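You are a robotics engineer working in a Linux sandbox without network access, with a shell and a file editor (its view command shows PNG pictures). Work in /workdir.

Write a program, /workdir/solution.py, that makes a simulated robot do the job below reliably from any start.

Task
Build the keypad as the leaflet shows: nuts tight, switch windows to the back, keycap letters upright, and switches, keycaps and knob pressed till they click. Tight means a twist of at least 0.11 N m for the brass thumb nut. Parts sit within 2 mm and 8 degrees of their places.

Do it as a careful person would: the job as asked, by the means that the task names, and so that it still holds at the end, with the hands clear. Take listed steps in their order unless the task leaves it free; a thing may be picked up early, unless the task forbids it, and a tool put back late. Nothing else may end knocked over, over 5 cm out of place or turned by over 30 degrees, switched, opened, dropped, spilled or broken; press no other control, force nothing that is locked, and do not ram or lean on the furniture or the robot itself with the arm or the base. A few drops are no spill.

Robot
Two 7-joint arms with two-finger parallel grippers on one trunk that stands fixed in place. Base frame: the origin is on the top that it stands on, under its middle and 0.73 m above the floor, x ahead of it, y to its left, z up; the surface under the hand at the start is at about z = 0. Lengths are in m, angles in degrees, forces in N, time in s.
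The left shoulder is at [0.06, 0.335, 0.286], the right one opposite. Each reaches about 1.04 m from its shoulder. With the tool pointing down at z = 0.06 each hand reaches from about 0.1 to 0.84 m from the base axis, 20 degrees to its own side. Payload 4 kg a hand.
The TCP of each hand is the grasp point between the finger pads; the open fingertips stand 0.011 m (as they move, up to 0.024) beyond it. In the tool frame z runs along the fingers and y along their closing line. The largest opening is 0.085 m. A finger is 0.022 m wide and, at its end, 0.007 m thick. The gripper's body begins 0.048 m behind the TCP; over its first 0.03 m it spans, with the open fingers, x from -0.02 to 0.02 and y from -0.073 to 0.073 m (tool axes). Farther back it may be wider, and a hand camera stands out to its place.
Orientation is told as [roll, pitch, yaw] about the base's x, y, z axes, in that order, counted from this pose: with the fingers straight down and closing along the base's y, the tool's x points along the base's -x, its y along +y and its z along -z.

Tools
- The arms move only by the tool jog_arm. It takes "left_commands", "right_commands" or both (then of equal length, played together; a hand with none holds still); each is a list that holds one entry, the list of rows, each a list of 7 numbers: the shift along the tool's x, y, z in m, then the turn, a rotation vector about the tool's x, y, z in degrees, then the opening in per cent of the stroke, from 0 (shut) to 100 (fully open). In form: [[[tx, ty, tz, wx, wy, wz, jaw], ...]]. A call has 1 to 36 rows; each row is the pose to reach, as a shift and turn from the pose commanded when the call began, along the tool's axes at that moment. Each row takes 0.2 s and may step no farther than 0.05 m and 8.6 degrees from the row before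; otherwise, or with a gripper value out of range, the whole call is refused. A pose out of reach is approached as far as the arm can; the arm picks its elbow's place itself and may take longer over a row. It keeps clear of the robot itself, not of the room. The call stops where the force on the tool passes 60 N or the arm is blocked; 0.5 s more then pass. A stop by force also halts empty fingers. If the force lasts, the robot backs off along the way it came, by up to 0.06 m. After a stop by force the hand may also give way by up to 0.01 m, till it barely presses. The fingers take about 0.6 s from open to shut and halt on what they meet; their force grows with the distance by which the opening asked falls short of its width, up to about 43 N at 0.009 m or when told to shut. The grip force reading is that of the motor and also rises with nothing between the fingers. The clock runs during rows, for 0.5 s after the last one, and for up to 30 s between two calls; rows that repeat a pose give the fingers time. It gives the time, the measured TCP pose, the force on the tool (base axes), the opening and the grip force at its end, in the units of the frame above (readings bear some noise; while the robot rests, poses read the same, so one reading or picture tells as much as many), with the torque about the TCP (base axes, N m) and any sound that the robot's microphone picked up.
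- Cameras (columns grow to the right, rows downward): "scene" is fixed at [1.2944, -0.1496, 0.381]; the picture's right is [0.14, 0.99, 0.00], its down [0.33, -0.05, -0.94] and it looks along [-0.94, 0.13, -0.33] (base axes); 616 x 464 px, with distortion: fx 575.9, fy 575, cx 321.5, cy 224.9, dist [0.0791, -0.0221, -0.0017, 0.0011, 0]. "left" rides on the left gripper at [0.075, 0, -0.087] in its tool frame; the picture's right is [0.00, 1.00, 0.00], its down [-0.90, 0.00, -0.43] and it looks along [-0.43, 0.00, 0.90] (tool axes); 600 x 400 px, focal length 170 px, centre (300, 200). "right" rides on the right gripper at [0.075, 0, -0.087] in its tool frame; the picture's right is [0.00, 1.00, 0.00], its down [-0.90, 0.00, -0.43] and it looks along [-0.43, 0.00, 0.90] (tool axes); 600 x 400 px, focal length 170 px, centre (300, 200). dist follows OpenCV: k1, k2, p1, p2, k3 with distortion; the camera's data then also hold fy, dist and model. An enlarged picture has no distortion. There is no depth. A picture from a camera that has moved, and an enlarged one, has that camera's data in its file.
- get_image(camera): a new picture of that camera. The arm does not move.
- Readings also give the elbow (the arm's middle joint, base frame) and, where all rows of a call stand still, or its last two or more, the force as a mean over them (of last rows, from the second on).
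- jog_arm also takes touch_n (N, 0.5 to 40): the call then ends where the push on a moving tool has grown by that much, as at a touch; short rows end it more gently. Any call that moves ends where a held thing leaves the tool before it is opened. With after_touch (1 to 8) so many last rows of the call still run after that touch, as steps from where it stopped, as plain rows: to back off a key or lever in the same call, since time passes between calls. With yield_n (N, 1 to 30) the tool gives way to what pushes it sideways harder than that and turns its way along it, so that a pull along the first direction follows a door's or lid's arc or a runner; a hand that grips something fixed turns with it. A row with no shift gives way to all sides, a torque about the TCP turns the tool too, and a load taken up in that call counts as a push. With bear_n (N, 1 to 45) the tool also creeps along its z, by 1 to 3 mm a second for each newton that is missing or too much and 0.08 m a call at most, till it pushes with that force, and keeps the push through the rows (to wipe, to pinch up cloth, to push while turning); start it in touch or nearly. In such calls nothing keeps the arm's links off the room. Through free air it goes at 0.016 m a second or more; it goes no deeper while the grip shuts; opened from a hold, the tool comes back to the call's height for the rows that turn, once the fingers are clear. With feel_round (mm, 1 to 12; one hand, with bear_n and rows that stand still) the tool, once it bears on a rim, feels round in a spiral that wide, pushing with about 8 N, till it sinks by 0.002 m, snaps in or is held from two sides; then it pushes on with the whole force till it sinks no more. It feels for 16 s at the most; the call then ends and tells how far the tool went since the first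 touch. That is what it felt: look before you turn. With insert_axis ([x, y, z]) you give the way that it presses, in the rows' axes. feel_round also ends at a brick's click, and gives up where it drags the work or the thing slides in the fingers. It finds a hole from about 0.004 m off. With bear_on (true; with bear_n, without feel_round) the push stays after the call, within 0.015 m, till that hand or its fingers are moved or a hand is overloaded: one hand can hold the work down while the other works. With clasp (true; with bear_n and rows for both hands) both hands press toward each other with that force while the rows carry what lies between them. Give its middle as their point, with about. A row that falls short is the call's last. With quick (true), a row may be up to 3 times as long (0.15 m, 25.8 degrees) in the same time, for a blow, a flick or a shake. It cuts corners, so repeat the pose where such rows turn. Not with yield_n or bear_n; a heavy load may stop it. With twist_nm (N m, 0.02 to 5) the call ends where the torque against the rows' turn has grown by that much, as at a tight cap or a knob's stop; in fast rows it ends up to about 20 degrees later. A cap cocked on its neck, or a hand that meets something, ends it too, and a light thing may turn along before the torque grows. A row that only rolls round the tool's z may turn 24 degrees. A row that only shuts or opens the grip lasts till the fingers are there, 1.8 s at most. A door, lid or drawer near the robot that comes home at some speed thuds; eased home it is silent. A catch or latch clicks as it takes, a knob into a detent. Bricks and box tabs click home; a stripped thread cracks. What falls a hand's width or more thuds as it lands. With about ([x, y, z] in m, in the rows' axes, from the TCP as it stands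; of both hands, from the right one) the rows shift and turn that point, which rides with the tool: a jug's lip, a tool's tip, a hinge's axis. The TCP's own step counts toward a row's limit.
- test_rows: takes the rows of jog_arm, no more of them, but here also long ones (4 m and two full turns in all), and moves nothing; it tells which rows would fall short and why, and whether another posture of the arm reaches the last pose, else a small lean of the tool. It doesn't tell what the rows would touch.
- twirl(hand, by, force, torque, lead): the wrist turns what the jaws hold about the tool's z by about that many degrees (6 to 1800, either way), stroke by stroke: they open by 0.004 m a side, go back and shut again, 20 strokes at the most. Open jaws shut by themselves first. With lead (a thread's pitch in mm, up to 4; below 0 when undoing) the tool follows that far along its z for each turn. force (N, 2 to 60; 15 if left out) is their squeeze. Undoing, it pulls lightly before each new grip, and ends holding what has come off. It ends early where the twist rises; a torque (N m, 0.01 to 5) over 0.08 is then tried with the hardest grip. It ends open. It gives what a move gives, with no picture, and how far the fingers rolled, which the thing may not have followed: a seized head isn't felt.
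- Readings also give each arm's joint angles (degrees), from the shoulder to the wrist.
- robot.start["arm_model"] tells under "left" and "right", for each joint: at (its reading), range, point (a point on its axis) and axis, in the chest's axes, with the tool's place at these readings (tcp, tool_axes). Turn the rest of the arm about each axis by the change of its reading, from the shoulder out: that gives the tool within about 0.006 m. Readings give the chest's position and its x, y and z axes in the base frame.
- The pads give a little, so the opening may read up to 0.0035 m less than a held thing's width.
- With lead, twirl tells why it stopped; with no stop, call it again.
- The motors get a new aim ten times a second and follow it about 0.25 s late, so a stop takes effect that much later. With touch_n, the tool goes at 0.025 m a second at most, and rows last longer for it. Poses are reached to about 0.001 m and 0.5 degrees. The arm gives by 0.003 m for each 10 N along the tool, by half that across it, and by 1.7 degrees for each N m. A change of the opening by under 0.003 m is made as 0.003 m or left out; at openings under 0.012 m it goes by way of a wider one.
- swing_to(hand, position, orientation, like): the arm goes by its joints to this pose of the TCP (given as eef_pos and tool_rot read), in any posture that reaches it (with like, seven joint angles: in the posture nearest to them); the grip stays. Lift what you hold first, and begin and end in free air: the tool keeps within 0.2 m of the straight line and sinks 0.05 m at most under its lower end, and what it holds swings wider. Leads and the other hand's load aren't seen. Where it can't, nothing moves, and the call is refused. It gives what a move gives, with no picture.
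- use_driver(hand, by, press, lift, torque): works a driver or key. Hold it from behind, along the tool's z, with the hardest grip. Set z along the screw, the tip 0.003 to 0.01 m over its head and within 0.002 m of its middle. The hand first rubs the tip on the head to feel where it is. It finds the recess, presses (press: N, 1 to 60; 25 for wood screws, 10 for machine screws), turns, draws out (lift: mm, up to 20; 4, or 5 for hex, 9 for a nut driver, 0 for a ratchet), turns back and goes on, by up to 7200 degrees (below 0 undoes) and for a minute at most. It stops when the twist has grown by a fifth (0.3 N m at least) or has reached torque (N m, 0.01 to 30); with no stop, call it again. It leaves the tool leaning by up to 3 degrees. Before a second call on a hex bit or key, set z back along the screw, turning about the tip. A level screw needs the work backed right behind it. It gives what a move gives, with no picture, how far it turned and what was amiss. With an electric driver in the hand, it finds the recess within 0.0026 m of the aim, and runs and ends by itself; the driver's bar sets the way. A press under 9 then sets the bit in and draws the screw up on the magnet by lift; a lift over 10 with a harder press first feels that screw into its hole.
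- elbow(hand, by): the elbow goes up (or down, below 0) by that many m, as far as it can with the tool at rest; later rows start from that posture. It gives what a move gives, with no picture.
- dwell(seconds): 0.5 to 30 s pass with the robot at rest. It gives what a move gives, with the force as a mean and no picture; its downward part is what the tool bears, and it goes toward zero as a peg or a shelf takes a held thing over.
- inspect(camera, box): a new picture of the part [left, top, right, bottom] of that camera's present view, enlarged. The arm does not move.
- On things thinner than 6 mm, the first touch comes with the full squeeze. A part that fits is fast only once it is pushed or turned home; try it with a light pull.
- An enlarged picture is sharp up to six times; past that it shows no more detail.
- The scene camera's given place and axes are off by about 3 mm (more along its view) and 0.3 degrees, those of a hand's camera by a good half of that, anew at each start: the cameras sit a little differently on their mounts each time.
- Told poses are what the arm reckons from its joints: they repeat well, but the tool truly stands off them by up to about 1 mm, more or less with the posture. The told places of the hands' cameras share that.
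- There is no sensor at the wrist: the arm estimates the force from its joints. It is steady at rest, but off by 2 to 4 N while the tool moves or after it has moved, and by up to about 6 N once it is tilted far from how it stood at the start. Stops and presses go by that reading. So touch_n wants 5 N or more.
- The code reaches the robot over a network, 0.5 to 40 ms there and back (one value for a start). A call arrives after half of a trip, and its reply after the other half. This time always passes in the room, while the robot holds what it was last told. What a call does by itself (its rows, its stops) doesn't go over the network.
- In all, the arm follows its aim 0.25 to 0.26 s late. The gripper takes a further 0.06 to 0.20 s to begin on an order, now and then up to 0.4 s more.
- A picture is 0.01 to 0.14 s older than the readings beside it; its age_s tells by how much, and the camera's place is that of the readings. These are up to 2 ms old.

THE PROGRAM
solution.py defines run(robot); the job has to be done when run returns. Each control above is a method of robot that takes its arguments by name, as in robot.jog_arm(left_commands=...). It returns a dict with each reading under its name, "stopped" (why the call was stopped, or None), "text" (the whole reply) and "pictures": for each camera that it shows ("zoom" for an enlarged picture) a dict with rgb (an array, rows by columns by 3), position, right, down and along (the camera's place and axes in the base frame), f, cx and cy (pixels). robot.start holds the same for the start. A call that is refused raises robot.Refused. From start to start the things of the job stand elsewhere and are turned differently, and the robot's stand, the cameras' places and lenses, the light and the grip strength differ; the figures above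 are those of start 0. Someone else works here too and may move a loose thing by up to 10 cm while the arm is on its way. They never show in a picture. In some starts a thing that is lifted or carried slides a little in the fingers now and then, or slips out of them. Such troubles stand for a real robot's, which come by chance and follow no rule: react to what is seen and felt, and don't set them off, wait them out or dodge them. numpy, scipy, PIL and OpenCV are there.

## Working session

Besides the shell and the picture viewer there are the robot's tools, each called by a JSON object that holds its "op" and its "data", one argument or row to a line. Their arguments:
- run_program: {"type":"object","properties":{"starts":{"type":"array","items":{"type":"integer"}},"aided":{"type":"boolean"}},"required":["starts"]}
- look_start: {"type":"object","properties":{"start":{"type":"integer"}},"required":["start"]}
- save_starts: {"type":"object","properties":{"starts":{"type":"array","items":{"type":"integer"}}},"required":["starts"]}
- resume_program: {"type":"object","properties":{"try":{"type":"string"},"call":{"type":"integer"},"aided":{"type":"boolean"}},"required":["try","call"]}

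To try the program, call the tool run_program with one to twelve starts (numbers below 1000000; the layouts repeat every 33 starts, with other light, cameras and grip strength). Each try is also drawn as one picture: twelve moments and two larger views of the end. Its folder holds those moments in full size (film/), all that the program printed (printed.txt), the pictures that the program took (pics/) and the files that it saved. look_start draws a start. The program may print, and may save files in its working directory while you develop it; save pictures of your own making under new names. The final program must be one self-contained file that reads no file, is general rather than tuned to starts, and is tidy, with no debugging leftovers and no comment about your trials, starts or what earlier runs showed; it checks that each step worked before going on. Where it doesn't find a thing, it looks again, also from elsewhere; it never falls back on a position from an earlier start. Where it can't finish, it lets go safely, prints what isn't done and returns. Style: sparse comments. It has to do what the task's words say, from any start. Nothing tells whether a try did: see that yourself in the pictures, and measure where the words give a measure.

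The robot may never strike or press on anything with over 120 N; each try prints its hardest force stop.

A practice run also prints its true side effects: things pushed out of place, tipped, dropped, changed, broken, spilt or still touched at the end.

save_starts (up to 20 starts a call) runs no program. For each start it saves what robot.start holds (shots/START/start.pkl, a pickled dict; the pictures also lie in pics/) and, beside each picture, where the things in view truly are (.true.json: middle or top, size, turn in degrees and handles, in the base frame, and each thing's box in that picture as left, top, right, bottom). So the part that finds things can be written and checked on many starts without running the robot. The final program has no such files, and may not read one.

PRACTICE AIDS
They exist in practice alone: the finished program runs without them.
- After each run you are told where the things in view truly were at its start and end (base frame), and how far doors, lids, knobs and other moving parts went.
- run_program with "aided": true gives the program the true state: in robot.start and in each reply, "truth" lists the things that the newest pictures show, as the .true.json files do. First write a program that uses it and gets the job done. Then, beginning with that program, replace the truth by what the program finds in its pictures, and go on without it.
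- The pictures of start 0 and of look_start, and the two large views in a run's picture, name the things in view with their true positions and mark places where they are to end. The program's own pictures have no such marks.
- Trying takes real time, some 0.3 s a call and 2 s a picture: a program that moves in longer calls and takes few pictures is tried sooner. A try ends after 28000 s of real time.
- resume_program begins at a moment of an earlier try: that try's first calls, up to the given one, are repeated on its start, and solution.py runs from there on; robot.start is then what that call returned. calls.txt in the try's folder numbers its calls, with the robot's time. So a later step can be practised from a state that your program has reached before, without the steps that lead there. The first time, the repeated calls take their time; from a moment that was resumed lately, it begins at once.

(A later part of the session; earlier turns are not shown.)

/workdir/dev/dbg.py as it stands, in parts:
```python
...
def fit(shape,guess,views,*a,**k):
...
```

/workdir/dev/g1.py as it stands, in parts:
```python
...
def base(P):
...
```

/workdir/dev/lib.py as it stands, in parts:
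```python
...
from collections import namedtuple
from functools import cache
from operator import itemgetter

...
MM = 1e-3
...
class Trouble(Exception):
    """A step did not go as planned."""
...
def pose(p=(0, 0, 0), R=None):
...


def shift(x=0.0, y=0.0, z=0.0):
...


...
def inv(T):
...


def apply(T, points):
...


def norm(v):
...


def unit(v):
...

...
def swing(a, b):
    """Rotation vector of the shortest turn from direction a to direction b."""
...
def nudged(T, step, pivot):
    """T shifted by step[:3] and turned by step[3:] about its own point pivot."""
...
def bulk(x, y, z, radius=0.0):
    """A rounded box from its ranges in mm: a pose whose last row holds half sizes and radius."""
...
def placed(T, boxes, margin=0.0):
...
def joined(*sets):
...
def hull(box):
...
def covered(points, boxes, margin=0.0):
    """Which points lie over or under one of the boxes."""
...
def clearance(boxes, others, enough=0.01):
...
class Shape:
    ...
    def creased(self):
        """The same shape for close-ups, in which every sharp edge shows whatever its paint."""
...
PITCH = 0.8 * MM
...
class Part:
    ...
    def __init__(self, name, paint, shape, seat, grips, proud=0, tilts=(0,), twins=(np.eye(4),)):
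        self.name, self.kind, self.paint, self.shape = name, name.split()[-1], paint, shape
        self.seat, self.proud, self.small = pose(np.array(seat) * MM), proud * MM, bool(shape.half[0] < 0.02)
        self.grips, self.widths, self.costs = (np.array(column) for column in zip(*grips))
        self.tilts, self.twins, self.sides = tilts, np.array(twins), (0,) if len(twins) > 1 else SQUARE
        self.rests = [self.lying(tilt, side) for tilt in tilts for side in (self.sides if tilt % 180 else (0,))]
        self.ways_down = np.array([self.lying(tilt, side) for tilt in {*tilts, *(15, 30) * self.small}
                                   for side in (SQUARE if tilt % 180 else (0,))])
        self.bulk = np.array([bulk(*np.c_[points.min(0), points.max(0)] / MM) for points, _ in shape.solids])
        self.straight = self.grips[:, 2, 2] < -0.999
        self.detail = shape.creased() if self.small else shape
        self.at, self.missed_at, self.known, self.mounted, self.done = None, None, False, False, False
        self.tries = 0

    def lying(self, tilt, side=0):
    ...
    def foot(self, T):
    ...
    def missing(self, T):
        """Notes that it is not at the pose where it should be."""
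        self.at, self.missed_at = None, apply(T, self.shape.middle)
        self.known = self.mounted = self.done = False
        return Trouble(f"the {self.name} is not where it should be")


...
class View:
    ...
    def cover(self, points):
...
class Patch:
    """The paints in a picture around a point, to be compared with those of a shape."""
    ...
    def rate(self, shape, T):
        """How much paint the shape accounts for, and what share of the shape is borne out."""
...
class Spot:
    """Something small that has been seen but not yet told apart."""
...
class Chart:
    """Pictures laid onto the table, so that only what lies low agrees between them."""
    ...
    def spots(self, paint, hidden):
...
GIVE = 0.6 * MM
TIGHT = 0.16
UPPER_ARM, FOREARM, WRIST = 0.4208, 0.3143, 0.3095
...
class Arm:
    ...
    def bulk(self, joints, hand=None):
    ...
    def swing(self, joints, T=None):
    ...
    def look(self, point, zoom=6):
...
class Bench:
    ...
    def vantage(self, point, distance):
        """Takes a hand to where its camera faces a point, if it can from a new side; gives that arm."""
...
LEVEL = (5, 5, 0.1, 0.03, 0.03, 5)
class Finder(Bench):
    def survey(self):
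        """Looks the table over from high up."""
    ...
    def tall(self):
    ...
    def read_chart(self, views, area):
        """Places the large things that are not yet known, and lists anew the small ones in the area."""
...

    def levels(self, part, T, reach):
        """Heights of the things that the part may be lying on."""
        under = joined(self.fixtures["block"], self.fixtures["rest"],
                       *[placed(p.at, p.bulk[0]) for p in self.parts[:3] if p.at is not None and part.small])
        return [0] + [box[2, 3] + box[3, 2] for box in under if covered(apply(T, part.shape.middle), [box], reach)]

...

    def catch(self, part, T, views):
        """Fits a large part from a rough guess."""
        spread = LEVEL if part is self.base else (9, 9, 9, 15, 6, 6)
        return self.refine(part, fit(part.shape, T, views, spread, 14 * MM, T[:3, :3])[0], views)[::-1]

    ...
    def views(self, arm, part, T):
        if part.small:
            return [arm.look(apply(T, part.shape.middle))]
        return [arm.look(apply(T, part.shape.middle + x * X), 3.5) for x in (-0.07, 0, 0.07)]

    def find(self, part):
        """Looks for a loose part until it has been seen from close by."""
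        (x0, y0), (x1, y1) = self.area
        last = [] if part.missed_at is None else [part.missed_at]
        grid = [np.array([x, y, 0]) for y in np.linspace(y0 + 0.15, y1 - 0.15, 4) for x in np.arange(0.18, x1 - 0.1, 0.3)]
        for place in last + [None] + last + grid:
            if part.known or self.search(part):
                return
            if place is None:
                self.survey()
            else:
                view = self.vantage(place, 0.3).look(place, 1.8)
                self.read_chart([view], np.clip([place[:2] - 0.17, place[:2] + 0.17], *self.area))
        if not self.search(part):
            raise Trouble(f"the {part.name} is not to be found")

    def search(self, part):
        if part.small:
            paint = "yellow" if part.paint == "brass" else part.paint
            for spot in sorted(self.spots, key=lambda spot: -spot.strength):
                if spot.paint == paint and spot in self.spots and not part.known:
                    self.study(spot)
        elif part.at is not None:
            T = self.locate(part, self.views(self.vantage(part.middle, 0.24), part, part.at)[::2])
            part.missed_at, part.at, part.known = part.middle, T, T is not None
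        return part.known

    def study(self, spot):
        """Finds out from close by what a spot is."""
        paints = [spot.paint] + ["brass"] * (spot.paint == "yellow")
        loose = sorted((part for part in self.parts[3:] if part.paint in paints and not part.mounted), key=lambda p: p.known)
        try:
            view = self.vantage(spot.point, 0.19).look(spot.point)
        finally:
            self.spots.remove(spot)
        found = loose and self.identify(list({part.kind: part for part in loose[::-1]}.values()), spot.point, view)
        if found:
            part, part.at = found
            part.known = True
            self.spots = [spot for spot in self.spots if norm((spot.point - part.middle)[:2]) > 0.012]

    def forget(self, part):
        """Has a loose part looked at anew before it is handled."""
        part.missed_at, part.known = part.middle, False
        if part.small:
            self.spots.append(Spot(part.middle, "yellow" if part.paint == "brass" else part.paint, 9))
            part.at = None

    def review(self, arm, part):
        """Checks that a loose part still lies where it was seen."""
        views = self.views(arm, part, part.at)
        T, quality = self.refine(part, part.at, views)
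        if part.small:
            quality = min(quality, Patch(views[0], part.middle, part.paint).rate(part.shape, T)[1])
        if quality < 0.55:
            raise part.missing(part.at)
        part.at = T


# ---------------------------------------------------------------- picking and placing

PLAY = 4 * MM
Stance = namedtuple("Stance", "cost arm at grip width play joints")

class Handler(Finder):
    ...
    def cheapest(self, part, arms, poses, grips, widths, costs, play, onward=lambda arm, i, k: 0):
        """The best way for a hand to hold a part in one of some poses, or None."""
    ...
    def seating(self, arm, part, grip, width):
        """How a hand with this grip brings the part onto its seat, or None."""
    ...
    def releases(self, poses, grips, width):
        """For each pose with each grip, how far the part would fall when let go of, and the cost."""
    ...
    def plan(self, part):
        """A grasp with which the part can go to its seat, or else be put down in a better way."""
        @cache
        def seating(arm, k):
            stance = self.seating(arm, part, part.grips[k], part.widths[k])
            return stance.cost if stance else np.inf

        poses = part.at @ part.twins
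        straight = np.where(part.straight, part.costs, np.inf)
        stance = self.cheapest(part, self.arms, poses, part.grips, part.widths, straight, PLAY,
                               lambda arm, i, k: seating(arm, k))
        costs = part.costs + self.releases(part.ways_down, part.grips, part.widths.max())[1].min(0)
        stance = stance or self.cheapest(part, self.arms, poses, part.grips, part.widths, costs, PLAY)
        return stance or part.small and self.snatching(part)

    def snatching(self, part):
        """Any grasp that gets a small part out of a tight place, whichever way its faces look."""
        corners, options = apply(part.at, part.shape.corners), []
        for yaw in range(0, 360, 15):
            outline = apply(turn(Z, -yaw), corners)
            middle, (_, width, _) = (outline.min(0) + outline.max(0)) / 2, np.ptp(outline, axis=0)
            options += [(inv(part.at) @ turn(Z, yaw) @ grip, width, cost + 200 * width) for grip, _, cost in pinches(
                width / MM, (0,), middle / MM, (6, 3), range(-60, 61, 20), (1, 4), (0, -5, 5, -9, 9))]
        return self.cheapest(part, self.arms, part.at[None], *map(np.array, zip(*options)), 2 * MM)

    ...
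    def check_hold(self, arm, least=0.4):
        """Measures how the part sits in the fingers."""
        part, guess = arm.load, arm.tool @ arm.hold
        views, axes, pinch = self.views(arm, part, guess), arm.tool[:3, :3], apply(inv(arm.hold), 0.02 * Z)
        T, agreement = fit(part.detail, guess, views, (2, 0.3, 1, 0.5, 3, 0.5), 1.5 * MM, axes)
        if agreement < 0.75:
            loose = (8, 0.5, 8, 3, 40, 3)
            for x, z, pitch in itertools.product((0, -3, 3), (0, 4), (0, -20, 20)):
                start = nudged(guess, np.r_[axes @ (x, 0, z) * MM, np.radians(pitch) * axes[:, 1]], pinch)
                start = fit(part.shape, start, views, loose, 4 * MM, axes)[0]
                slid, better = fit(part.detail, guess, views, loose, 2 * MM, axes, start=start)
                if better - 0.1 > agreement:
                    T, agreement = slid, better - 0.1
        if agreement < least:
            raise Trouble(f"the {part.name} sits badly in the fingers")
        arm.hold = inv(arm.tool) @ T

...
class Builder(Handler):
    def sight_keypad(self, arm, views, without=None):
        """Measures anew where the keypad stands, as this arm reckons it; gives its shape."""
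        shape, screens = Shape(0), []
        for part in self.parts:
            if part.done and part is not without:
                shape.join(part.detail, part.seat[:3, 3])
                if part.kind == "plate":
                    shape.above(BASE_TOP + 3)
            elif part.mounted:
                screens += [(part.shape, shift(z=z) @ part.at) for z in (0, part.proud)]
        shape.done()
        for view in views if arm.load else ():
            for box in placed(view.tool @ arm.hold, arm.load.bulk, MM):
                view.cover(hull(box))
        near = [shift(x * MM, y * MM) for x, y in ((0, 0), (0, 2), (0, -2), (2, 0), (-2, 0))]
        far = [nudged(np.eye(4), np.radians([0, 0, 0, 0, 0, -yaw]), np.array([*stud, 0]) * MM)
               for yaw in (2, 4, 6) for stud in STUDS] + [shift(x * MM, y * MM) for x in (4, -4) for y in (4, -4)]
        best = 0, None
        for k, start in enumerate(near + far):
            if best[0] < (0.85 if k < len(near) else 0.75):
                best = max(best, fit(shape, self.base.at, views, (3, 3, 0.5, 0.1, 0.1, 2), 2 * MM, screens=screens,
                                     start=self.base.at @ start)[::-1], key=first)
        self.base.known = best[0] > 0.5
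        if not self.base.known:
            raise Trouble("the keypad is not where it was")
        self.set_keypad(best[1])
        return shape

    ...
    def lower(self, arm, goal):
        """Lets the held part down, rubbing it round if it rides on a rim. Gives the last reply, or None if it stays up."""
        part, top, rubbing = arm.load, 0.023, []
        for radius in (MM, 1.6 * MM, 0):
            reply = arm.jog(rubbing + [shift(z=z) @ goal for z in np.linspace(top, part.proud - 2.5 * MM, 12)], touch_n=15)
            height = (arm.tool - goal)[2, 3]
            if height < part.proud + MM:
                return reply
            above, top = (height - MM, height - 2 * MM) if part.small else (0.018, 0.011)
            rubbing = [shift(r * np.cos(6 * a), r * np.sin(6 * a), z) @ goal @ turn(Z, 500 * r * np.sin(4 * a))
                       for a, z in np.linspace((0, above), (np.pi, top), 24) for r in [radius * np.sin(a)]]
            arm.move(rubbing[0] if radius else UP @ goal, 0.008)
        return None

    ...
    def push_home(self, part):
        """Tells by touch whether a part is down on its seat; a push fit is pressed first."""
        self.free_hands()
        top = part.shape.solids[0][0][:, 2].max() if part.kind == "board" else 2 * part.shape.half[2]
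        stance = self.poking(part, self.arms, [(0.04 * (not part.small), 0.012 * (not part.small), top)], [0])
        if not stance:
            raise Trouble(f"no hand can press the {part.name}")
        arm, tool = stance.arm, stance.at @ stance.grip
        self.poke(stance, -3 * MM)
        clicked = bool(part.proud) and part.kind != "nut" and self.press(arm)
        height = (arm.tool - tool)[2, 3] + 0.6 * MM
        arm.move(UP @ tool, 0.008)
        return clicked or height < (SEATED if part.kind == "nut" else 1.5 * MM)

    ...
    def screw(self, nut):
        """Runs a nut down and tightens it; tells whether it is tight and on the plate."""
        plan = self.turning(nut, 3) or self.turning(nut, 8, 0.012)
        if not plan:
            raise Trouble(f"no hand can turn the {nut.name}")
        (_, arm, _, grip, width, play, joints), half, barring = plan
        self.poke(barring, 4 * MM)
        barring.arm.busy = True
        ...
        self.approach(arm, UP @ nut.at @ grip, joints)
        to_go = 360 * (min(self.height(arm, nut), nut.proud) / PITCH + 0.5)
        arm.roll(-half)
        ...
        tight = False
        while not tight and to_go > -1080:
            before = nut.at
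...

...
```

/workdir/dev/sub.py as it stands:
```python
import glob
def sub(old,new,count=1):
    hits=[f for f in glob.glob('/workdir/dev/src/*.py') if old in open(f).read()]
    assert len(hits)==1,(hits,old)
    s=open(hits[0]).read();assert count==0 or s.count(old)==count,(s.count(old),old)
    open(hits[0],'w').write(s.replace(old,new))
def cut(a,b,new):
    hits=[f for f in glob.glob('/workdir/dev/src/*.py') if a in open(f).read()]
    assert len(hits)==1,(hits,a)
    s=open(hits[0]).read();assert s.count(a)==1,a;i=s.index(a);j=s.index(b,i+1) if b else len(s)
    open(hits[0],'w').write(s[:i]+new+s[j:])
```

```bash
cd /workdir/dev; python3 - <<'E'
from sub import *
sub('TIGHT = 0.16','TIGHT = 0.2')
sub('nut.proud) / PITCH + 0.5)','nut.proud) / PITCH - 0.25)')
sub('to_go > -1080','to_go > -1500')
sub('''fit(shape, self.base.at, views, (3, 3, 0.5, 0.1, 0.1, 2), 2 * MM''','''fit(shape, self.base.at, views, (3, 3, 0.01, 0.01, 0.01, 2), 2 * MM''')
sub('loose = (8, 0.5, 8, 3, 40, 3)','loose = (8, 0.03, 8, 1, 40, 1)')
sub('for radius in (MM, 1.6 * MM, 0):','for radius in (MM, 1.7 * MM, 2.4 * MM, 0):')
sub('return clicked or height < (','return clicked or abs(height) < (')
cut('    def levels(','    def catch(','''    def slabs(self, part):
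        """The things that the part may be lying on."""
        large = [p for p in self.parts[:3] if p.at is not None and p is not part and (part.small or p.mounted)]
        return joined(self.fixtures["block"], self.fixtures["rest"], *[placed(p.at, p.bulk[0]) for p in large])

    def levels(self, part, T, reach):
        middle = apply(T, part.shape.middle)
        levels = [0] + [box[2, 3] + box[3, 2] for box in self.slabs(part) if covered(middle, [box], reach)]
        if self.base.at is not None and norm((apply(self.base.at, part.seat[:3, 3]) - middle)[:2]) < 6 * MM:
            levels += [part.seat[2, 3] + part.proud] * self.parts[2].mounted
        return levels

    def put_down(self, part, T):
        return shift(z=max(self.levels(part, T, 0.045 * (part.kind == "plate"))) - part.foot(T)) @ T

    def refine(self, part, T, views):
        """Fits a loose part freely, then as lying squarely if that suits the pictures about as well."""
        screens = [(p.shape, p.at) for p in self.parts if p is not part and p.at is not None and (p.known or p.mounted)
                   and norm(p.middle - T[:3, 3]) < p.shape.half[0] + part.shape.half[0] + 0.012]
        if part is self.base:
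            return fit(part.detail, T, views, LEVEL, screens=screens)
        free, agreement = fit(part.shape, T, views, (6, 6, 8, 15, 15, 10), screens=screens)
        sunk = part.foot(free) < -MM
        for seed, most in ((free, 12 + 10 * sunk if part.small else 2.5), (T, 0.5 * part.known)):
            tip = min((swing(seed[:3, :3] @ rest[2, :3], Z) for rest in part.rests), key=norm)
            square = nudged(seed, np.r_[0, 0, 0, tip], part.shape.middle)
            drop = min((level - part.foot(square) for level in self.levels(part, seed, part.shape.half[0])), key=abs)
            if np.degrees(norm(tip)) < most and -6 * MM < drop < 16 * MM:
                sight = unit((views[-1].place - seed)[:3, 3])
                square, as_square = fit(part.shape, pose(drop * sight / sight[2]) @ square, views, LEVEL,
                                        MM if seed is free else 3 * MM, screens=screens)
                if as_square > agreement - (0.3 if sunk else 0.15):
                    return square, as_square
        return free, agreement

''')
sub('''        if part.small:
            return [arm.look(apply(T, part.shape.middle))]
        return''','''        if part.small:
            return [arm.look(apply(T, part.shape.middle))]
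        return''')
cut('    def find(self, part)','    def search(','''    def find(self, part):
        """Looks for a loose part until it has been seen from close by."""
        (x0, y0), (x1, y1) = self.area
        last = [] if part.missed_at is None else [part.missed_at]
        grid = [np.array([x, y, 0]) for y in np.linspace(y0 + 0.15, y1 - 0.15, 4) for x in np.arange(0.18, x1 - 0.1, 0.3)]
        for place in last + [None] + last + grid:
            if part.known or self.search(part):
                return
            with suppress(Trouble):
                self.survey() if place is None else self.rummage(part, place)
        if not self.search(part):
            raise Trouble(f"the {part.name} is not to be found")

    def rummage(self, part, place):
        """Looks round a place. Where the part went missing, its paint counts even if it may be another thing's."""
        views = [self.vantage(place, 0.3).look(place, 1.8)]
        area = np.clip([place[:2] - 0.17, place[:2] + 0.17], *self.area)
        self.read_chart(views, area)
        if part.small and place is part.missed_at:
            keypad, seat = placed(self.base.at, self.base.bulk[0]), apply(self.base.at @ part.seat, part.shape.middle)
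            points = [spot.point for level in (0.008, 0.03) for spot in Chart(views, level, area).spots(part.hue, self.tall())
                      if covered(spot.point, keypad) == (level > 0.01)]
            for point in points + [seat] * bool(norm(seat - place) < 0.04):
                if all(norm((spot.point - point)[:2]) > 0.008 for spot in self.spots if spot.paint == part.hue):
                    self.spots.append(Spot(point, part.hue, 0.3 - norm(point - place)))

''')
sub('''            paint = "yellow" if part.paint == "brass" else part.paint
''','')
sub('if spot.paint == paint and spot in','if spot.paint == part.hue and spot in')
sub('Spot(part.middle, "yellow" if part.paint == "brass" else part.paint, 9)','Spot(part.middle, part.hue, 9)')
sub('''        self.tries = 0
''','''        self.hue, self.tries = "yellow" if paint == "brass" else paint, 0
''')
sub('''        self.at, self.missed_at = None, apply(T, self.shape.middle)''','''        self.at, self.missed_at = None, np.minimum(apply(T, self.shape.middle), (9, 9, 0.03))''')
sub('from functools import cache\n','from contextlib import suppress\nfrom functools import cache\n')
sub('''        if found:
            part, part.at = found''','''        if found and not self.inside_keypad(*found):
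            part, part.at = found''')
sub('''    def forget(self, part):''','''    def inside_keypad(self, part, T):
        mounted = [placed(p.at, p.bulk) for p in self.parts if p.mounted and (p.small or p is self.base)]
        return clearance(placed(pose(apply(T, part.shape.middle)), bulk(0, 0, 0)), joined(mounted[0][0], *mounted[1:])) < MM

    def forget(self, part):''')
cut('    def review(',None,'''    def review(self, arm, part):
        """Checks that a loose part still lies where it was seen. If it was found there anew, a poor view doesn't count."""
        views = self.views(arm, part, part.at)
        for box in self.slabs(part) if part.small else ():
            ends = apply(inv(box), [part.middle, views[0].place[:3, 3]])
            if not np.any((ends.min(0) > box[3, :3]) | (ends.max(0) < -box[3, :3])):
                views[0].cover(hull(box))
        T, quality = self.refine(part, part.at, views)
        if part.small:
            quality = min(quality, Patch(views[0], part.middle, part.paint).rate(part.shape, T)[1])
        if quality > 0.55:
            part.at = T
        elif part.missed_at is None or norm((part.middle - part.missed_at)[:2]) > 2 * MM:
            raise part.missing(part.at)
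''')
cut('''        poses = part.at @ part.twins
        straight =''','    def snatching(','''        straight = np.where(part.straight, part.costs, np.inf), lambda arm, i, k: seating(arm, k)
        aside = part.costs + self.releases(part.ways_down, part.grips, part.widths.max())[1].min(0), lambda arm, i, k: 0
        for play, (costs, onward) in itertools.product((PLAY, 1.5 * MM), (straight, aside)):
            if stance := self.cheapest(part, self.arms, part.at @ part.twins, part.grips, part.widths, costs, play, onward):
                return stance
        return part.small and self.snatching(part)

''')
sub('self.detail = shape.creased() if self.small else shape','self.detail = shape if name in ("board", "plate") else shape.creased()')
E
sleep 420; cat /tmp/cs.log; ls ../runs/030*/cases.pkl
```

```text
NOT DONE []
NOT DONE []
NOT DONE []
NOT DONE []
NOT DONE []
NOT DONE []
NOT DONE ['yellow keycap', 'blue keycap']
30_62 END end of log
NOT DONE []
../runs/030_start36/cases.pkl
../runs/030_start37/cases.pkl
../runs/030_start41/cases.pkl
../runs/030_start42/cases.pkl
../runs/030_start43/cases.pkl
../runs/030_start46/cases.pkl
../runs/030_start50/cases.pkl
../runs/030_start62/cases.pkl
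```

```bash
cd /workdir/dev && ls && wc -l src/*.py && cat build.sh && free -m
```

```text
ba.py
big.py
build.sh
case.py
cs.py
cu.py
dbg.py
e.py
err.py
exp.sh
fake.py
g1.pkl
g1.py
g2.py
g3.py
g5.py
geo1.pkl
geo3.pkl
geo4.pkl
geo5.pkl
idt.py
k1.py
lay.py
lg.sh
lib.py
mont.py
mv3.pkl
mv4.pkl
nuts.py
re.sh
rec.py
resume.txt
rp.py
snap
src
st.py
sub.py
sv.py
tm.py
tq.py
tr.sh
wk.py
x1.py
xlib.py
  108 src/00_head.py
   61 src/05_boxes.py
  131 src/10_shape.py
  191 src/15_parts.py
  235 src/20_fit.py
  105 src/25_chart.py
  223 src/30_arm.py
  130 src/40_bench.py
  223 src/45_survey.py
  177 src/50_handle.py
  302 src/60_build.py
 1886 total
#!/bin/bash
# build.sh [extra.py ...]: concatenates src/*.py (+ extras) into solution.py and dev/lib.py
cd /workdir/dev
python3 - "$@" <<'P'
import glob,sys
s='\n\n\n'.join(open(f).read().strip('\n') for f in sorted(glob.glob('src/*.py')))+'\n'
open('lib.py','w').write(s)
for f in sys.argv[1:]: s+='\n\n'+open(f).read()
compile(s,'s','exec')
open('../solution.py','w').write(s)
P
               total        used        free      shared  buff/cache   available
Mem:            3984         346        3624          13         247        3638
Swap:              0           0           0
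```

```bash
cd /workdir/dev && cat src/00_head.py src/05_boxes.py src/10_shape.py src/15_parts.py
```

```text
"""Builds the keypad: board, plate, two thumb nuts, five switches, five keycaps, knob.

Poses are 4x4 matrices in metres. A part's frame has its origin in the middle of its
underside, x to the keypad's right, y to its back and z up.
"""
import itertools
from collections import namedtuple
from contextlib import suppress
from functools import cache
from operator import itemgetter

import cv2
import numpy as np
from scipy.sparse.csgraph import dijkstra
from scipy.spatial import ConvexHull
from scipy.spatial.transform import Rotation

cv2.setNumThreads(1)

MM = 1e-3
HANDS = ("left", "right")
X, Y, Z = np.eye(3)
DOWN = np.diag([-1.0, 1.0, -1.0, 1.0])
first = itemgetter(0)


class Trouble(Exception):
    """A step did not go as planned."""


# ---------------------------------------------------------------- poses

def pose(p=(0, 0, 0), R=None):
    T = np.eye(4)
    T[:3, 3] = p
    if R is not None:
        T[:3, :3] = R
    return T


def shift(x=0.0, y=0.0, z=0.0):
    return pose((x, y, z))


def rot(vector):
    return cv2.Rodrigues(np.asarray(vector, float))[0]


def turn(axis, degrees):
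    return pose(R=rot(np.asarray(axis) * np.radians(degrees)))


def rotvec(R):
    return Rotation.from_matrix(R[:3, :3]).as_rotvec()


def inv(T):
    return pose(-T[:3, :3].T @ T[:3, 3], T[:3, :3].T)


def apply(T, points):
    return np.asarray(points) @ T[:3, :3].T + T[:3, 3]


def norm(v):
    return np.sqrt(np.sum(np.square(v), axis=-1))


def unit(v):
    return v / np.maximum(norm(v), 1e-12)[..., None]


def ramp(value, low, high):
    return np.clip((value - low) / (high - low), 0, 1)


def wrap(degrees, period=360):
    return (degrees + period / 2) % period - period / 2


def angle(a, b):
    return np.degrees(np.arccos(np.clip(np.dot(a, b), -1, 1)))


def apart(A, B):
    return norm(A[:3, 3] - B[:3, 3]), np.degrees(norm(rotvec(inv(A) @ B)))


def heading(T):
    return np.degrees(np.arctan2(T[1, 0], T[0, 0]))


def flat(x, y, z, yaw):
    return shift(x, y, z) @ turn(Z, yaw)


def swing(a, b):
    """Rotation vector of the shortest turn from direction a to direction b."""
    axis = np.cross(a, b)
    if norm(axis) < 1e-9:
        axis = np.cross(a, Y if abs(a[1]) < 0.9 else X)
    return unit(axis) * np.radians(angle(a, b))


def nudged(T, step, pivot):
    """T shifted by step[:3] and turned by step[3:] about its own point pivot."""
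    R = rot(step[3:]) @ T[:3, :3]
    return pose(apply(T, pivot) + step[:3] - R @ pivot, R)
# ---------------------------------------------------------------- clearance

def bulk(x, y, z, radius=0.0):
    """A rounded box from its ranges in mm: a pose whose last row holds half sizes and radius."""
    ranges = np.array([r if np.ndim(r) else (-r, r) for r in (x, y, z)]) * MM
    box = pose(ranges.mean(1))
    box[3] = [*np.ptp(ranges, axis=1) / 2, radius * MM]
    return box


def rod(a, b, radius):
    box = pose((a + b) / 2, rot(swing(Z, unit(b - a))))
    box[3] = [0, 0, norm(b - a) / 2, radius * MM]
    return box


def placed(T, boxes, margin=0.0):
    boxes = np.reshape(boxes, (-1, 4, 4))
    moved = np.broadcast_to(boxes, T.shape[:-2] + boxes.shape).copy()
    moved[..., :3, :] = T[..., None, :3, :3] @ boxes[:, :3]
    moved[..., :3, 3] += T[..., None, :3, 3]
    moved[..., 3, 3] += margin
    return moved


def joined(*sets):
    return np.concatenate([np.reshape(boxes, (-1, 4, 4)) for boxes in sets])


def hull(box):
    ways = np.array(list(itertools.product((-1, 0, 1), repeat=3)))
    return apply(box, (ways[ways.all(1), None] * box[3, :3] + unit(ways) * box[3, 3]).reshape(-1, 3))


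def covered(points, boxes, margin=0.0):
    """Which points lie over or under one of the boxes."""
    return np.any([np.all(np.abs(apply(inv(box), points))[..., :2] < box[3, :2] + margin, -1) for box in boxes], 0)


def lowest(boxes):
    return (boxes[..., 2, 3] - np.sum(np.abs(boxes[..., 2, :3]) * boxes[..., 3, :3], -1) - boxes[..., 3, 3]).min(-1)


def gaps(boxes, others, enough):
    """For each of the other boxes, its least gap to the first ones, told up to enough."""
    boxes, others = joined(boxes), joined(others)
    local = np.einsum("jki,njk->nji", others[:, :3, :3], boxes[:, None, :3, 3] - others[:, :3, 3])
    outside = local - np.clip(local, -others[:, 3, :3], others[:, 3, :3])
    i, j = np.nonzero(norm(outside) - (norm(boxes[:, 3, :3]) + boxes[:, 3, 3])[:, None] - others[:, 3, 3] < enough)
    A, B = boxes[i], others[j]
    a, b = A[:, :3, :3].transpose(0, 2, 1), B[:, :3, :3].transpose(0, 2, 1)
    axes = np.concatenate([a, b, np.cross(a[:, :, None], b[:, None]).reshape(-1, 9, 3), outside[i, j, None] @ b], 1)
    axes = unit(axes + 1e-9)
    along = np.abs(axes @ (A - B)[:, :3, 3:]) - sum(np.abs(axes @ C[:, :3, :3]) @ C[:, 3, :3, None] for C in (A, B))
    least = np.full(len(others), enough)
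    np.minimum.at(least, j, along.max((1, 2)) - A[:, 3, 3] - B[:, 3, 3])
    return least


def clearance(boxes, others, enough=0.01):
    return gaps(boxes, others, enough).min()
# ---------------------------------------------------------------- shapes

# Where two paints meet, the earlier one is the cue for the edge.
PAINTS = ["metal", "red", "yellow", "green", "blue", "purple", "brass", "dark", "light", "shade"]
FACE = np.dstack(np.meshgrid(*[np.linspace(-10, 10, 301) * MM] * 2, 0))


def oblong(width, depth, z, x=0.0, y=0.0, corner=0.0):
    a, b = width / 2, depth / 2
    half = [(a, -b), (a, b)]
    if corner:
        half = [(a - corner, -b), (a, corner - b), (a, b - corner), (a - corner, b)]
    return np.array([(x + s * u, y + s * v, z) for s in (1, -1) for u, v in half]) * MM


def circle(diameter, z, x=0.0, y=0.0, sides=20):
    a = np.arange(sides) * 2 * np.pi / sides
    radius = diameter / 2 / np.cos(np.pi / sides) ** 0.5
    return np.column_stack([x + radius * np.cos(a), y + radius * np.sin(a), np.full(sides, z)]) * MM


class Shape:
    """A rigid thing as convex solids, with samples along the edges of their faces."""

    def __init__(self, step):
        self.step = step * MM
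        self.samples, self.solids, self.planes, self.plane_paints, self.marks = [], [], [], [], []

    def edge(self, a, b, facing, paint, beyond=None, hole=False):
        along = unit(b - a)
        count = max(1, round(norm(b - a) / self.step))
        for u in (np.arange(count) + 0.5) / count:
            self.samples.append((a + u * (b - a), along, facing, np.cross(along, facing),
                                 facing if beyond is None else beyond, beyond is not None, hole, PAINTS.index(paint)))

    def loft(self, paint, *rings, top=None):
        n, points = len(rings[0]), np.vstack(rings)
        faces = [[k + i, k + (i + 1) % n, k + n + (i + 1) % n, k + n + i]
                 for k in range(0, len(points) - n, n) for i in range(n)]
        faces += [list(range(n))[::-1], list(range(len(points) - n, len(points)))]
        paints = [paint] * (len(faces) - 1) + [top or paint]
        normals = [unit(np.cross(points[f[1]] - points[f[0]], points[f[2]] - points[f[1]])) for f in faces]
        owner = {(a, b): k for k, f in enumerate(faces) for a, b in zip(f, f[1:] + f[:1])}
        for (a, b), k in owner.items():
            other = owner[b, a]
            self.edge(points[a], points[b], normals[k], paints[k], normals[other] if paints[other] == paints[k] else None)
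        self.solids.append((points, paint))
        self.planes.append(np.array([[*normal, normal @ points[f[0]]] for normal, f in zip(normals, faces)]))
        self.plane_paints.append(np.array([PAINTS.index(p) for p in paints]))

    def box(self, paint, width, depth, low, high, x=0.0, y=0.0, top=None):
        self.loft(paint, oblong(width, depth, low, x, y), oblong(width, depth, high, x, y), top=top)

    def opening(self, paint, ring, facing=Z):
        ring = ring[::-1] if facing[2] > 0 else ring
        for a, b in zip(ring, np.roll(ring, -1, 0)):
            self.edge(a, b, facing, paint, hole=True)

    def mark(self, paint, z, width, strokes):
        """Strokes (in tenths of a mm) on the top face or, at z = 0, on the underside."""
        ink = np.zeros(FACE.shape[:2], np.uint8)
        lines = [np.int32(np.reshape(stroke, (-1, 2)) * 24 + 2400) for stroke in strokes]
        ink = cv2.GaussianBlur(np.float32(cv2.polylines(ink, lines, False, 1, round(width * 1.5), shift=4)), (0, 0), 3)
        self.marks.append((z * MM, ink, PAINTS.index(paint)))
        facing, inward = Z if z else -Z, np.dstack([*np.gradient(ink)[::-1], 0 * ink])
        for contour in cv2.findContours(np.uint8(ink > 0.5), cv2.RETR_LIST, cv2.CHAIN_APPROX_NONE)[0]:
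            for u, v in contour[::15, 0]:
                point, along = FACE[v, u] + z * MM * Z, unit(np.cross(inward[v, u], facing)) * 0.1 * MM
                self.edge(point - along, point + along, facing, paint, hole=True)

    def creased(self):
        """The same shape for close-ups, in which every sharp edge shows whatever its paint."""
        shape = Shape(0)
        shape.solids, shape.planes = self.solids, self.planes
        shape.plane_paints = [np.full_like(paints, PAINTS.index("shade")) for paints in self.plane_paints]
        shape.samples = [(at, along, facing, outward, beyond, seam and facing @ beyond > 0.6, hole, PAINTS.index("metal"))
                         for at, along, facing, outward, beyond, seam, hole, _ in self.samples]
        return shape.done()

    def join(self, other, offset):
        self.samples += [(at + offset, *rest) for at, *rest in other.samples]
        self.solids += [(points + offset, paint) for points, paint in other.solids]
        self.planes += [planes + np.outer(planes[:, :3] @ offset, (0, 0, 0, 1)) for planes in other.planes]
        self.plane_paints += other.plane_paints

    def above(self, z):
        """Leaves out the lower edges, which shadows blur."""
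        self.samples = [sample for sample in self.samples if sample[0][2] > z * MM]

    def done(self):
        (self.at, self.along, self.facing, self.outward, self.beyond,
         self.seam, self.hole, self.paint) = (np.array(column) for column in zip(*self.samples))
        corners = np.vstack([points for points, _ in self.solids])
        self.corners = corners[ConvexHull(corners).vertices]
        self.middle = (corners.min(0) + corners.max(0)) / 2
        self.half = np.ptp(corners, axis=0) / 2
        return self

    def cast(self, eye, aims):
        """Distance to, and paint of, the first face on each ray; inf and -1 for a miss."""
        rays = unit(aims - eye)
        distance, paint = np.full(len(rays), np.inf), np.full(len(rays), -1)
        for planes, paints in zip(self.planes, self.plane_paints):
            rate = rays @ planes[:, :3].T
            rate[rate == 0] = 1e-12
            t = (planes[:, 3] - planes[:, :3] @ eye) / rate
            entries = np.where(rate < 0, t, -np.inf)
            entry = entries.max(1)
            hit = (entry < np.where(rate > 0, t, np.inf).min(1)) & (entry < distance) & (entry > 0)
            distance[hit], paint[hit] = entry[hit], paints[entries.argmax(1)[hit]]
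        hits = eye + rays * np.minimum(distance, 9)[:, None]
        for z, ink, mark in self.marks:
            u, v = np.int32(np.clip(hits[:, :2] / MM * 15 + 150.5, 0, 300)).T
            paint[(np.abs(hits[:, 2] - z) < 1e-6) & (ink[v, u] > 0.5)] = mark
        return distance, paint


def fingertip(opening):
    """How far the fingertips stand beyond the TCP."""
    return np.sqrt(0.05715 ** 2 - (opening / 2 - 0.0055) ** 2) - 0.0326


def hand_outline(opening):
    """Convex pieces that cover the gripper in its own camera's picture (tool frame)."""
    tip, inner = fingertip(opening), opening / 2 - 0.9 * MM
    sections = [[(0.0115, inner, inner + 0.008, tip + 0.4 * MM), (0.0115, inner, inner + 0.016, tip - 0.006),
                 (0.0115, inner, inner + 0.016, tip - 0.039)],
                [(0.02, inner, inner + 0.03, tip - 0.038), (0.02, 0.003, 0.07, -0.066)]]
    pieces = [np.array([(sx * x, side * y, z) for x, *ys, z in section for y in ys for sx in (1, -1)])
              for section in sections for side in (1, -1)]
    return pieces + [np.vstack([oblong(44, 60, -48), oblong(74, 80, -80)])]
# ---------------------------------------------------------------- the kit (mm)

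KEYS = {"green": (-17.05, -9.525), "yellow": (2, -9.525), "blue": (21.05, -9.525), "red": (2, 9.525),
        "purple": (53, -9.525)}
LETTERS = {"green": (13.3, [(-27, -31, -5, 33, 4, 33, 26, -31), (-16, -10, 20, -11)]),
           "yellow": (12.3, [(19, 23, 10, 30, -12, 31, -24, 20, -19, 7, 17, -4, 22, -18, 12, -30, -13, -30, -25, -21)]),
           "blue": (14, [(-26, 31, -26, -31, 7, -31, 23, -14, 24, 13, 6, 30, -28, 30)]),
           "red": (13.3, [(-41, 30, -22, -33, 0, 31, 23, -33, 42, 31)]),
           "purple": (8, [(-59, 14, -52, 14, -51, -10, -59, -17, -69, -12), (-38, 14, -38, -12, -27, -17, -15, -11, -15, 14),
                          (-2, -15, 1, 15, 13, -15, 27, 15, 28, -15), (41, -15, 41, 13, 60, 14, 64, 0, 44, -5)])}
STUDS = [(-78, 8), (78, 8)]
ENCODER = (-46, 0)
BASE_TOP = 14
PITCH = 0.8 * MM
SQUARE = (0, 90, 180, 270)


def base_shape():
    shape = Shape(3.1)
    shape.box("dark", 179.4, 55.6, 0, BASE_TOP)
    shape.above(BASE_TOP - 1)
    shape.step = 1.3 * MM
    for stud in STUDS:
        shape.loft("metal", *[circle(d, z, *stud, 12) for d, z in ((5, BASE_TOP), (5, 29.3), (2.6, 31))])
    return shape.done()


def board_shape():
    shape = Shape(3.1)
    shape.box("green", 176, 52, 0, 1.6)
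    for hole in STUDS + list(KEYS.values()):
        shape.opening("metal", circle(5.1, 1.6, *hole, 12))
    shape.box("metal", 11.8, 11.8, 1.6, 7.6, *ENCODER)
    shape.loft("metal", *[circle(d, z, *ENCODER, 12) for d, z in ((6, 7.6), (6, 19), (4, 20))])
    return shape.done()


def plate_shape():
    shape = Shape(3.1)
    shape.box("shade", 176, 52, 0, 5, top="light")
    for hole in [ENCODER, *KEYS.values()]:
        shape.opening("light", oblong(14.1, 14.1, 5, *hole))
    for hole in STUDS:
        shape.opening("light", circle(5, 5, *hole, 12))
    return shape.done()


def block_shape():
    shape = Shape(3.1)
    shape.box("dark", 236, 95, 0, 14)
    shape.above(13)
    return shape.done()


def nut_shape():
    shape = Shape(1.3)
    shape.loft("metal", circle(15.85, 0), circle(15.85, 12), top="brass")
    shape.opening("metal", circle(5.4, 12))
    shape.opening("metal", circle(7.4, 0), -Z)
    return shape.done()


def switch_shape(colour):
    shape = Shape(1.3)
    shape.loft(colour, circle(1, 0, sides=6), circle(3.8, 1.6, sides=6), circle(3.8, 3, sides=6))
    shape.loft(colour, oblong(11.5, 11.5, 3), oblong(13.9, 13.9, 4.6), oblong(13.9, 13.9, 7.8))
    shape.box(colour, 15.6, 15.6, 7.8, 8.6)
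    shape.loft(colour, oblong(14.3, 14.3, 8.6), oblong(12.7, 12.7, 14))
    for pin in ((-3.81, 2.54), (2.54, 5.08)):
        shape.box("light", 1, 1, 0, 3, *pin)
    shape.box("light", 8.1, 3.75, 11.5, 14.3, 0, 5)
    shape.box("dark", 4.04, 1.26, 14, 18.1)
    shape.box("dark", 1.26, 4.04, 14, 18.1)
    return shape.done()


def cap_shape(colour):
    shape, wider = Shape(1.3), 4.76 * (colour == "purple")
    shape.loft(colour, *[oblong(d + wider, d, z, corner=0.45) for d, z in ((17.45, 0), (17.45, 4.2), (14.2, 10.3))])
    shape.mark("dark" if colour == "yellow" else "light", 10.3, *LETTERS[colour])
    shape.mark("dark", 0, 20, [(-11, -11, 11, -11, 11, 11, -11, 11, -11, -11, 11, 11)])
    return shape.done()


def knob_shape():
    shape = Shape(1.3)
    shape.loft("metal", *[circle(d, z, sides=24) for d, z in ((20.9, 0), (20.5, 15.2), (19.7, 16))])
    shape.mark("dark", 0, 62, [(0, 0, 0, 0)])
    return shape.done()


def pads_shape(opening):
    """The finger pads in the tool frame, with only those edges that stand free in the hand's picture."""
    shape, tip, inner = Shape(0.5), fingertip(opening) / MM + 0.15, opening / 2 / MM + 0.1
    side = [(10.85, tip - 37.3)] + [(6.55 + 4.3 * np.cos(a), tip - 4.3 + 4.3 * np.sin(a))
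                                    for a in np.linspace(0, np.pi / 2, 5)]
    profile = side + [(-x, z) for x, z in side[::-1]]
    for faces in ((inner + 6.7, inner), (-inner, -inner - 6.7)):
        shape.loft("dark", *[np.array([(x, y, z) for x, z in profile]) * MM for y in faces])
    shape.samples = [s for s in shape.samples if s[0][2] / MM > tip - (35 if s[0][0] < 0 else 10)]
    return shape.done()


def pinches(width, yaws, centre, face, pitches, depths, offsets=(0,), extra=0.0):
    """Grips on two opposite faces of the given half sizes: tool pose, width and cost of each."""
    points = np.array([(u, 0, v) for u in np.linspace(-1, 1, 9) * face[0] for v in np.linspace(-1, 1, 7) * face[1]]) * MM
    tip, grips = fingertip(width * MM), []
    for pitch, depth, offset in itertools.product(pitches, depths, offsets):
        tool = turn(Y, pitch) @ DOWN @ shift(offset * MM, 0, depth * MM - tip)
        x, _, z = apply(inv(tool), points).T
        held = np.mean((np.abs(x) < 0.0105) & (z < tip))
        cost = extra + 3 * (1 - held) + abs(offset) / 8 + abs(wrap(pitch, 90)) / 30
        if held > 0.2:
            grips += [(pose(np.array(centre) * MM) @ turn(Z, yaw) @ tool, width * MM, cost) for yaw in yaws]
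    return grips


class Part:
    """seat is its place on the base, at is where it was last seen, known is whether that was from close by.

    tilts are the ways it can lie, from upright to the worst; twins are the turns that leave it the same;
    proud is how far it stands over its seat before it is pressed or screwed down.
    """

    def __init__(self, name, paint, shape, seat, grips, proud=0, tilts=(0,), twins=(np.eye(4),)):
        self.name, self.kind, self.paint, self.shape = name, name.split()[-1], paint, shape
        self.seat, self.proud, self.small = pose(np.array(seat) * MM), proud * MM, bool(shape.half[0] < 0.02)
        self.grips, self.widths, self.costs = (np.array(column) for column in zip(*grips))
        self.tilts, self.twins, self.sides = tilts, np.array(twins), (0,) if len(twins) > 1 else SQUARE
        self.rests = [self.lying(tilt, side) for tilt in tilts for side in (self.sides if tilt % 180 else (0,))]
        self.ways_down = np.array([self.lying(tilt, side) for tilt in {*tilts, *(15, 30) * self.small}
                                   for side in (SQUARE if tilt % 180 else (0,))])
        self.bulk = np.array([bulk(*np.c_[points.min(0), points.max(0)] / MM) for points, _ in shape.solids])
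        self.straight = self.grips[:, 2, 2] < -0.999
        self.detail = shape if name in ("board", "plate") else shape.creased()
        self.at, self.missed_at, self.known, self.mounted, self.done = None, None, False, False, False
        self.hue, self.tries = "yellow" if paint == "brass" else paint, 0

    def lying(self, tilt, side=0):
        """Its pose when it lies with that tilt over the origin."""
        return self.grounded(turn(X, tilt) @ turn(Z, side))

    def grounded(self, T):
        return pose((*-apply(T, self.shape.middle)[:2], -self.foot(T))) @ T

    def foot(self, T):
        return apply(T, self.shape.corners)[:, 2].min()

    @property
    def middle(self):
        return apply(self.at, self.shape.middle)

    def missing(self, T):
        """Notes that it is not at the pose where it should be."""
        self.at, self.missed_at = None, np.minimum(apply(T, self.shape.middle), (9, 9, 0.03))
        self.known = self.mounted = self.done = False
        return Trouble(f"the {self.name} is not where it should be")


def kit():
    """The base, then the parts in the leaflet's order."""
    slants, any_pitch = range(-60, 61, 10), range(-180, 180, 10)
    offsets, round_twins = (0, -2.5, 2.5, -6, 6, -9, 9), [turn(Z, a) for a in range(0, 360, 15)]
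    plate_top = BASE_TOP + 1.6 + 5

    def by_sides(width, height, half, depths):
        return [grip for x in range(-75, 76, 15)
                for grip in pinches(width, (0, 180), (x, 0, height), (8, half), slants, depths, (0, -7, 7), abs(x) / 25)]

    def cap_grips(wider):
        return [grip for yaws, more in (((0, 180), 0), ((90, 270), wider))
                for grip in pinches(17.45 + more, yaws, (0, 0, 2.6), (7, 1.6), any_pitch, (0.5, 1.6, 3.5, 6), offsets)]

    # At yaw 0 the hand hides the board's long end from its camera.
    board_grips = [grip for yaw in SQUARE for grip in
                   pinches(11.8, (yaw,), (*ENCODER, 5), (5.5, 2.5), slants, (0, 1, 2.4), offsets, 4 * (yaw == 0))]
    nut_grips = pinches(16.2, (0,), (0, 0, 7), (2, 5), any_pitch, (1.5, 3, 5.5), offsets)
    switch_grips = (pinches(15.6, SQUARE, (0, 0, 11), (6, 1.5), (0,), (2.2,), offsets)
                    + pinches(15.6, SQUARE, (0, 0, 8.4), (7, 0.3), any_pitch, (2, 4, 6), offsets))
    return [
        Part("base", "dark", base_shape(), (0, 0, 0), by_sides(56, 8, 5, (2, 5.5))),
        Part("board", "green", board_shape(), (0, 0, BASE_TOP), board_grips),
        Part("plate", "light", plate_shape(), (0, 0, BASE_TOP + 1.6), by_sides(52, 3, 2, (0.7, 2, 4))),
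        *[Part(f"{side} nut", "brass", nut_shape(), (*stud, plate_top), nut_grips, 4.4, (0, 90, 180), round_twins)
          for side, stud in zip(HANDS, STUDS)],
        *[Part(f"{colour} switch", colour, switch_shape(colour), (*key, plate_top - 7.8), switch_grips, 1.2, (0, 30, 104, 142))
          for colour, key in KEYS.items()],
        *[Part(f"{colour} keycap", colour, cap_shape(colour), (*key, plate_top + 6.1),
               cap_grips(4.76 * (colour == "purple")), 1.7, (0, 105, 180)) for colour, key in KEYS.items()],
        Part("knob", "metal", knob_shape(), (*ENCODER, plate_top + 2.1),
             pinches(20.8, (0,), (0, 0, 9), (2, 6), any_pitch, (2, 4, 7), offsets), 1.7, (0, 90, 180), round_twins)]
```

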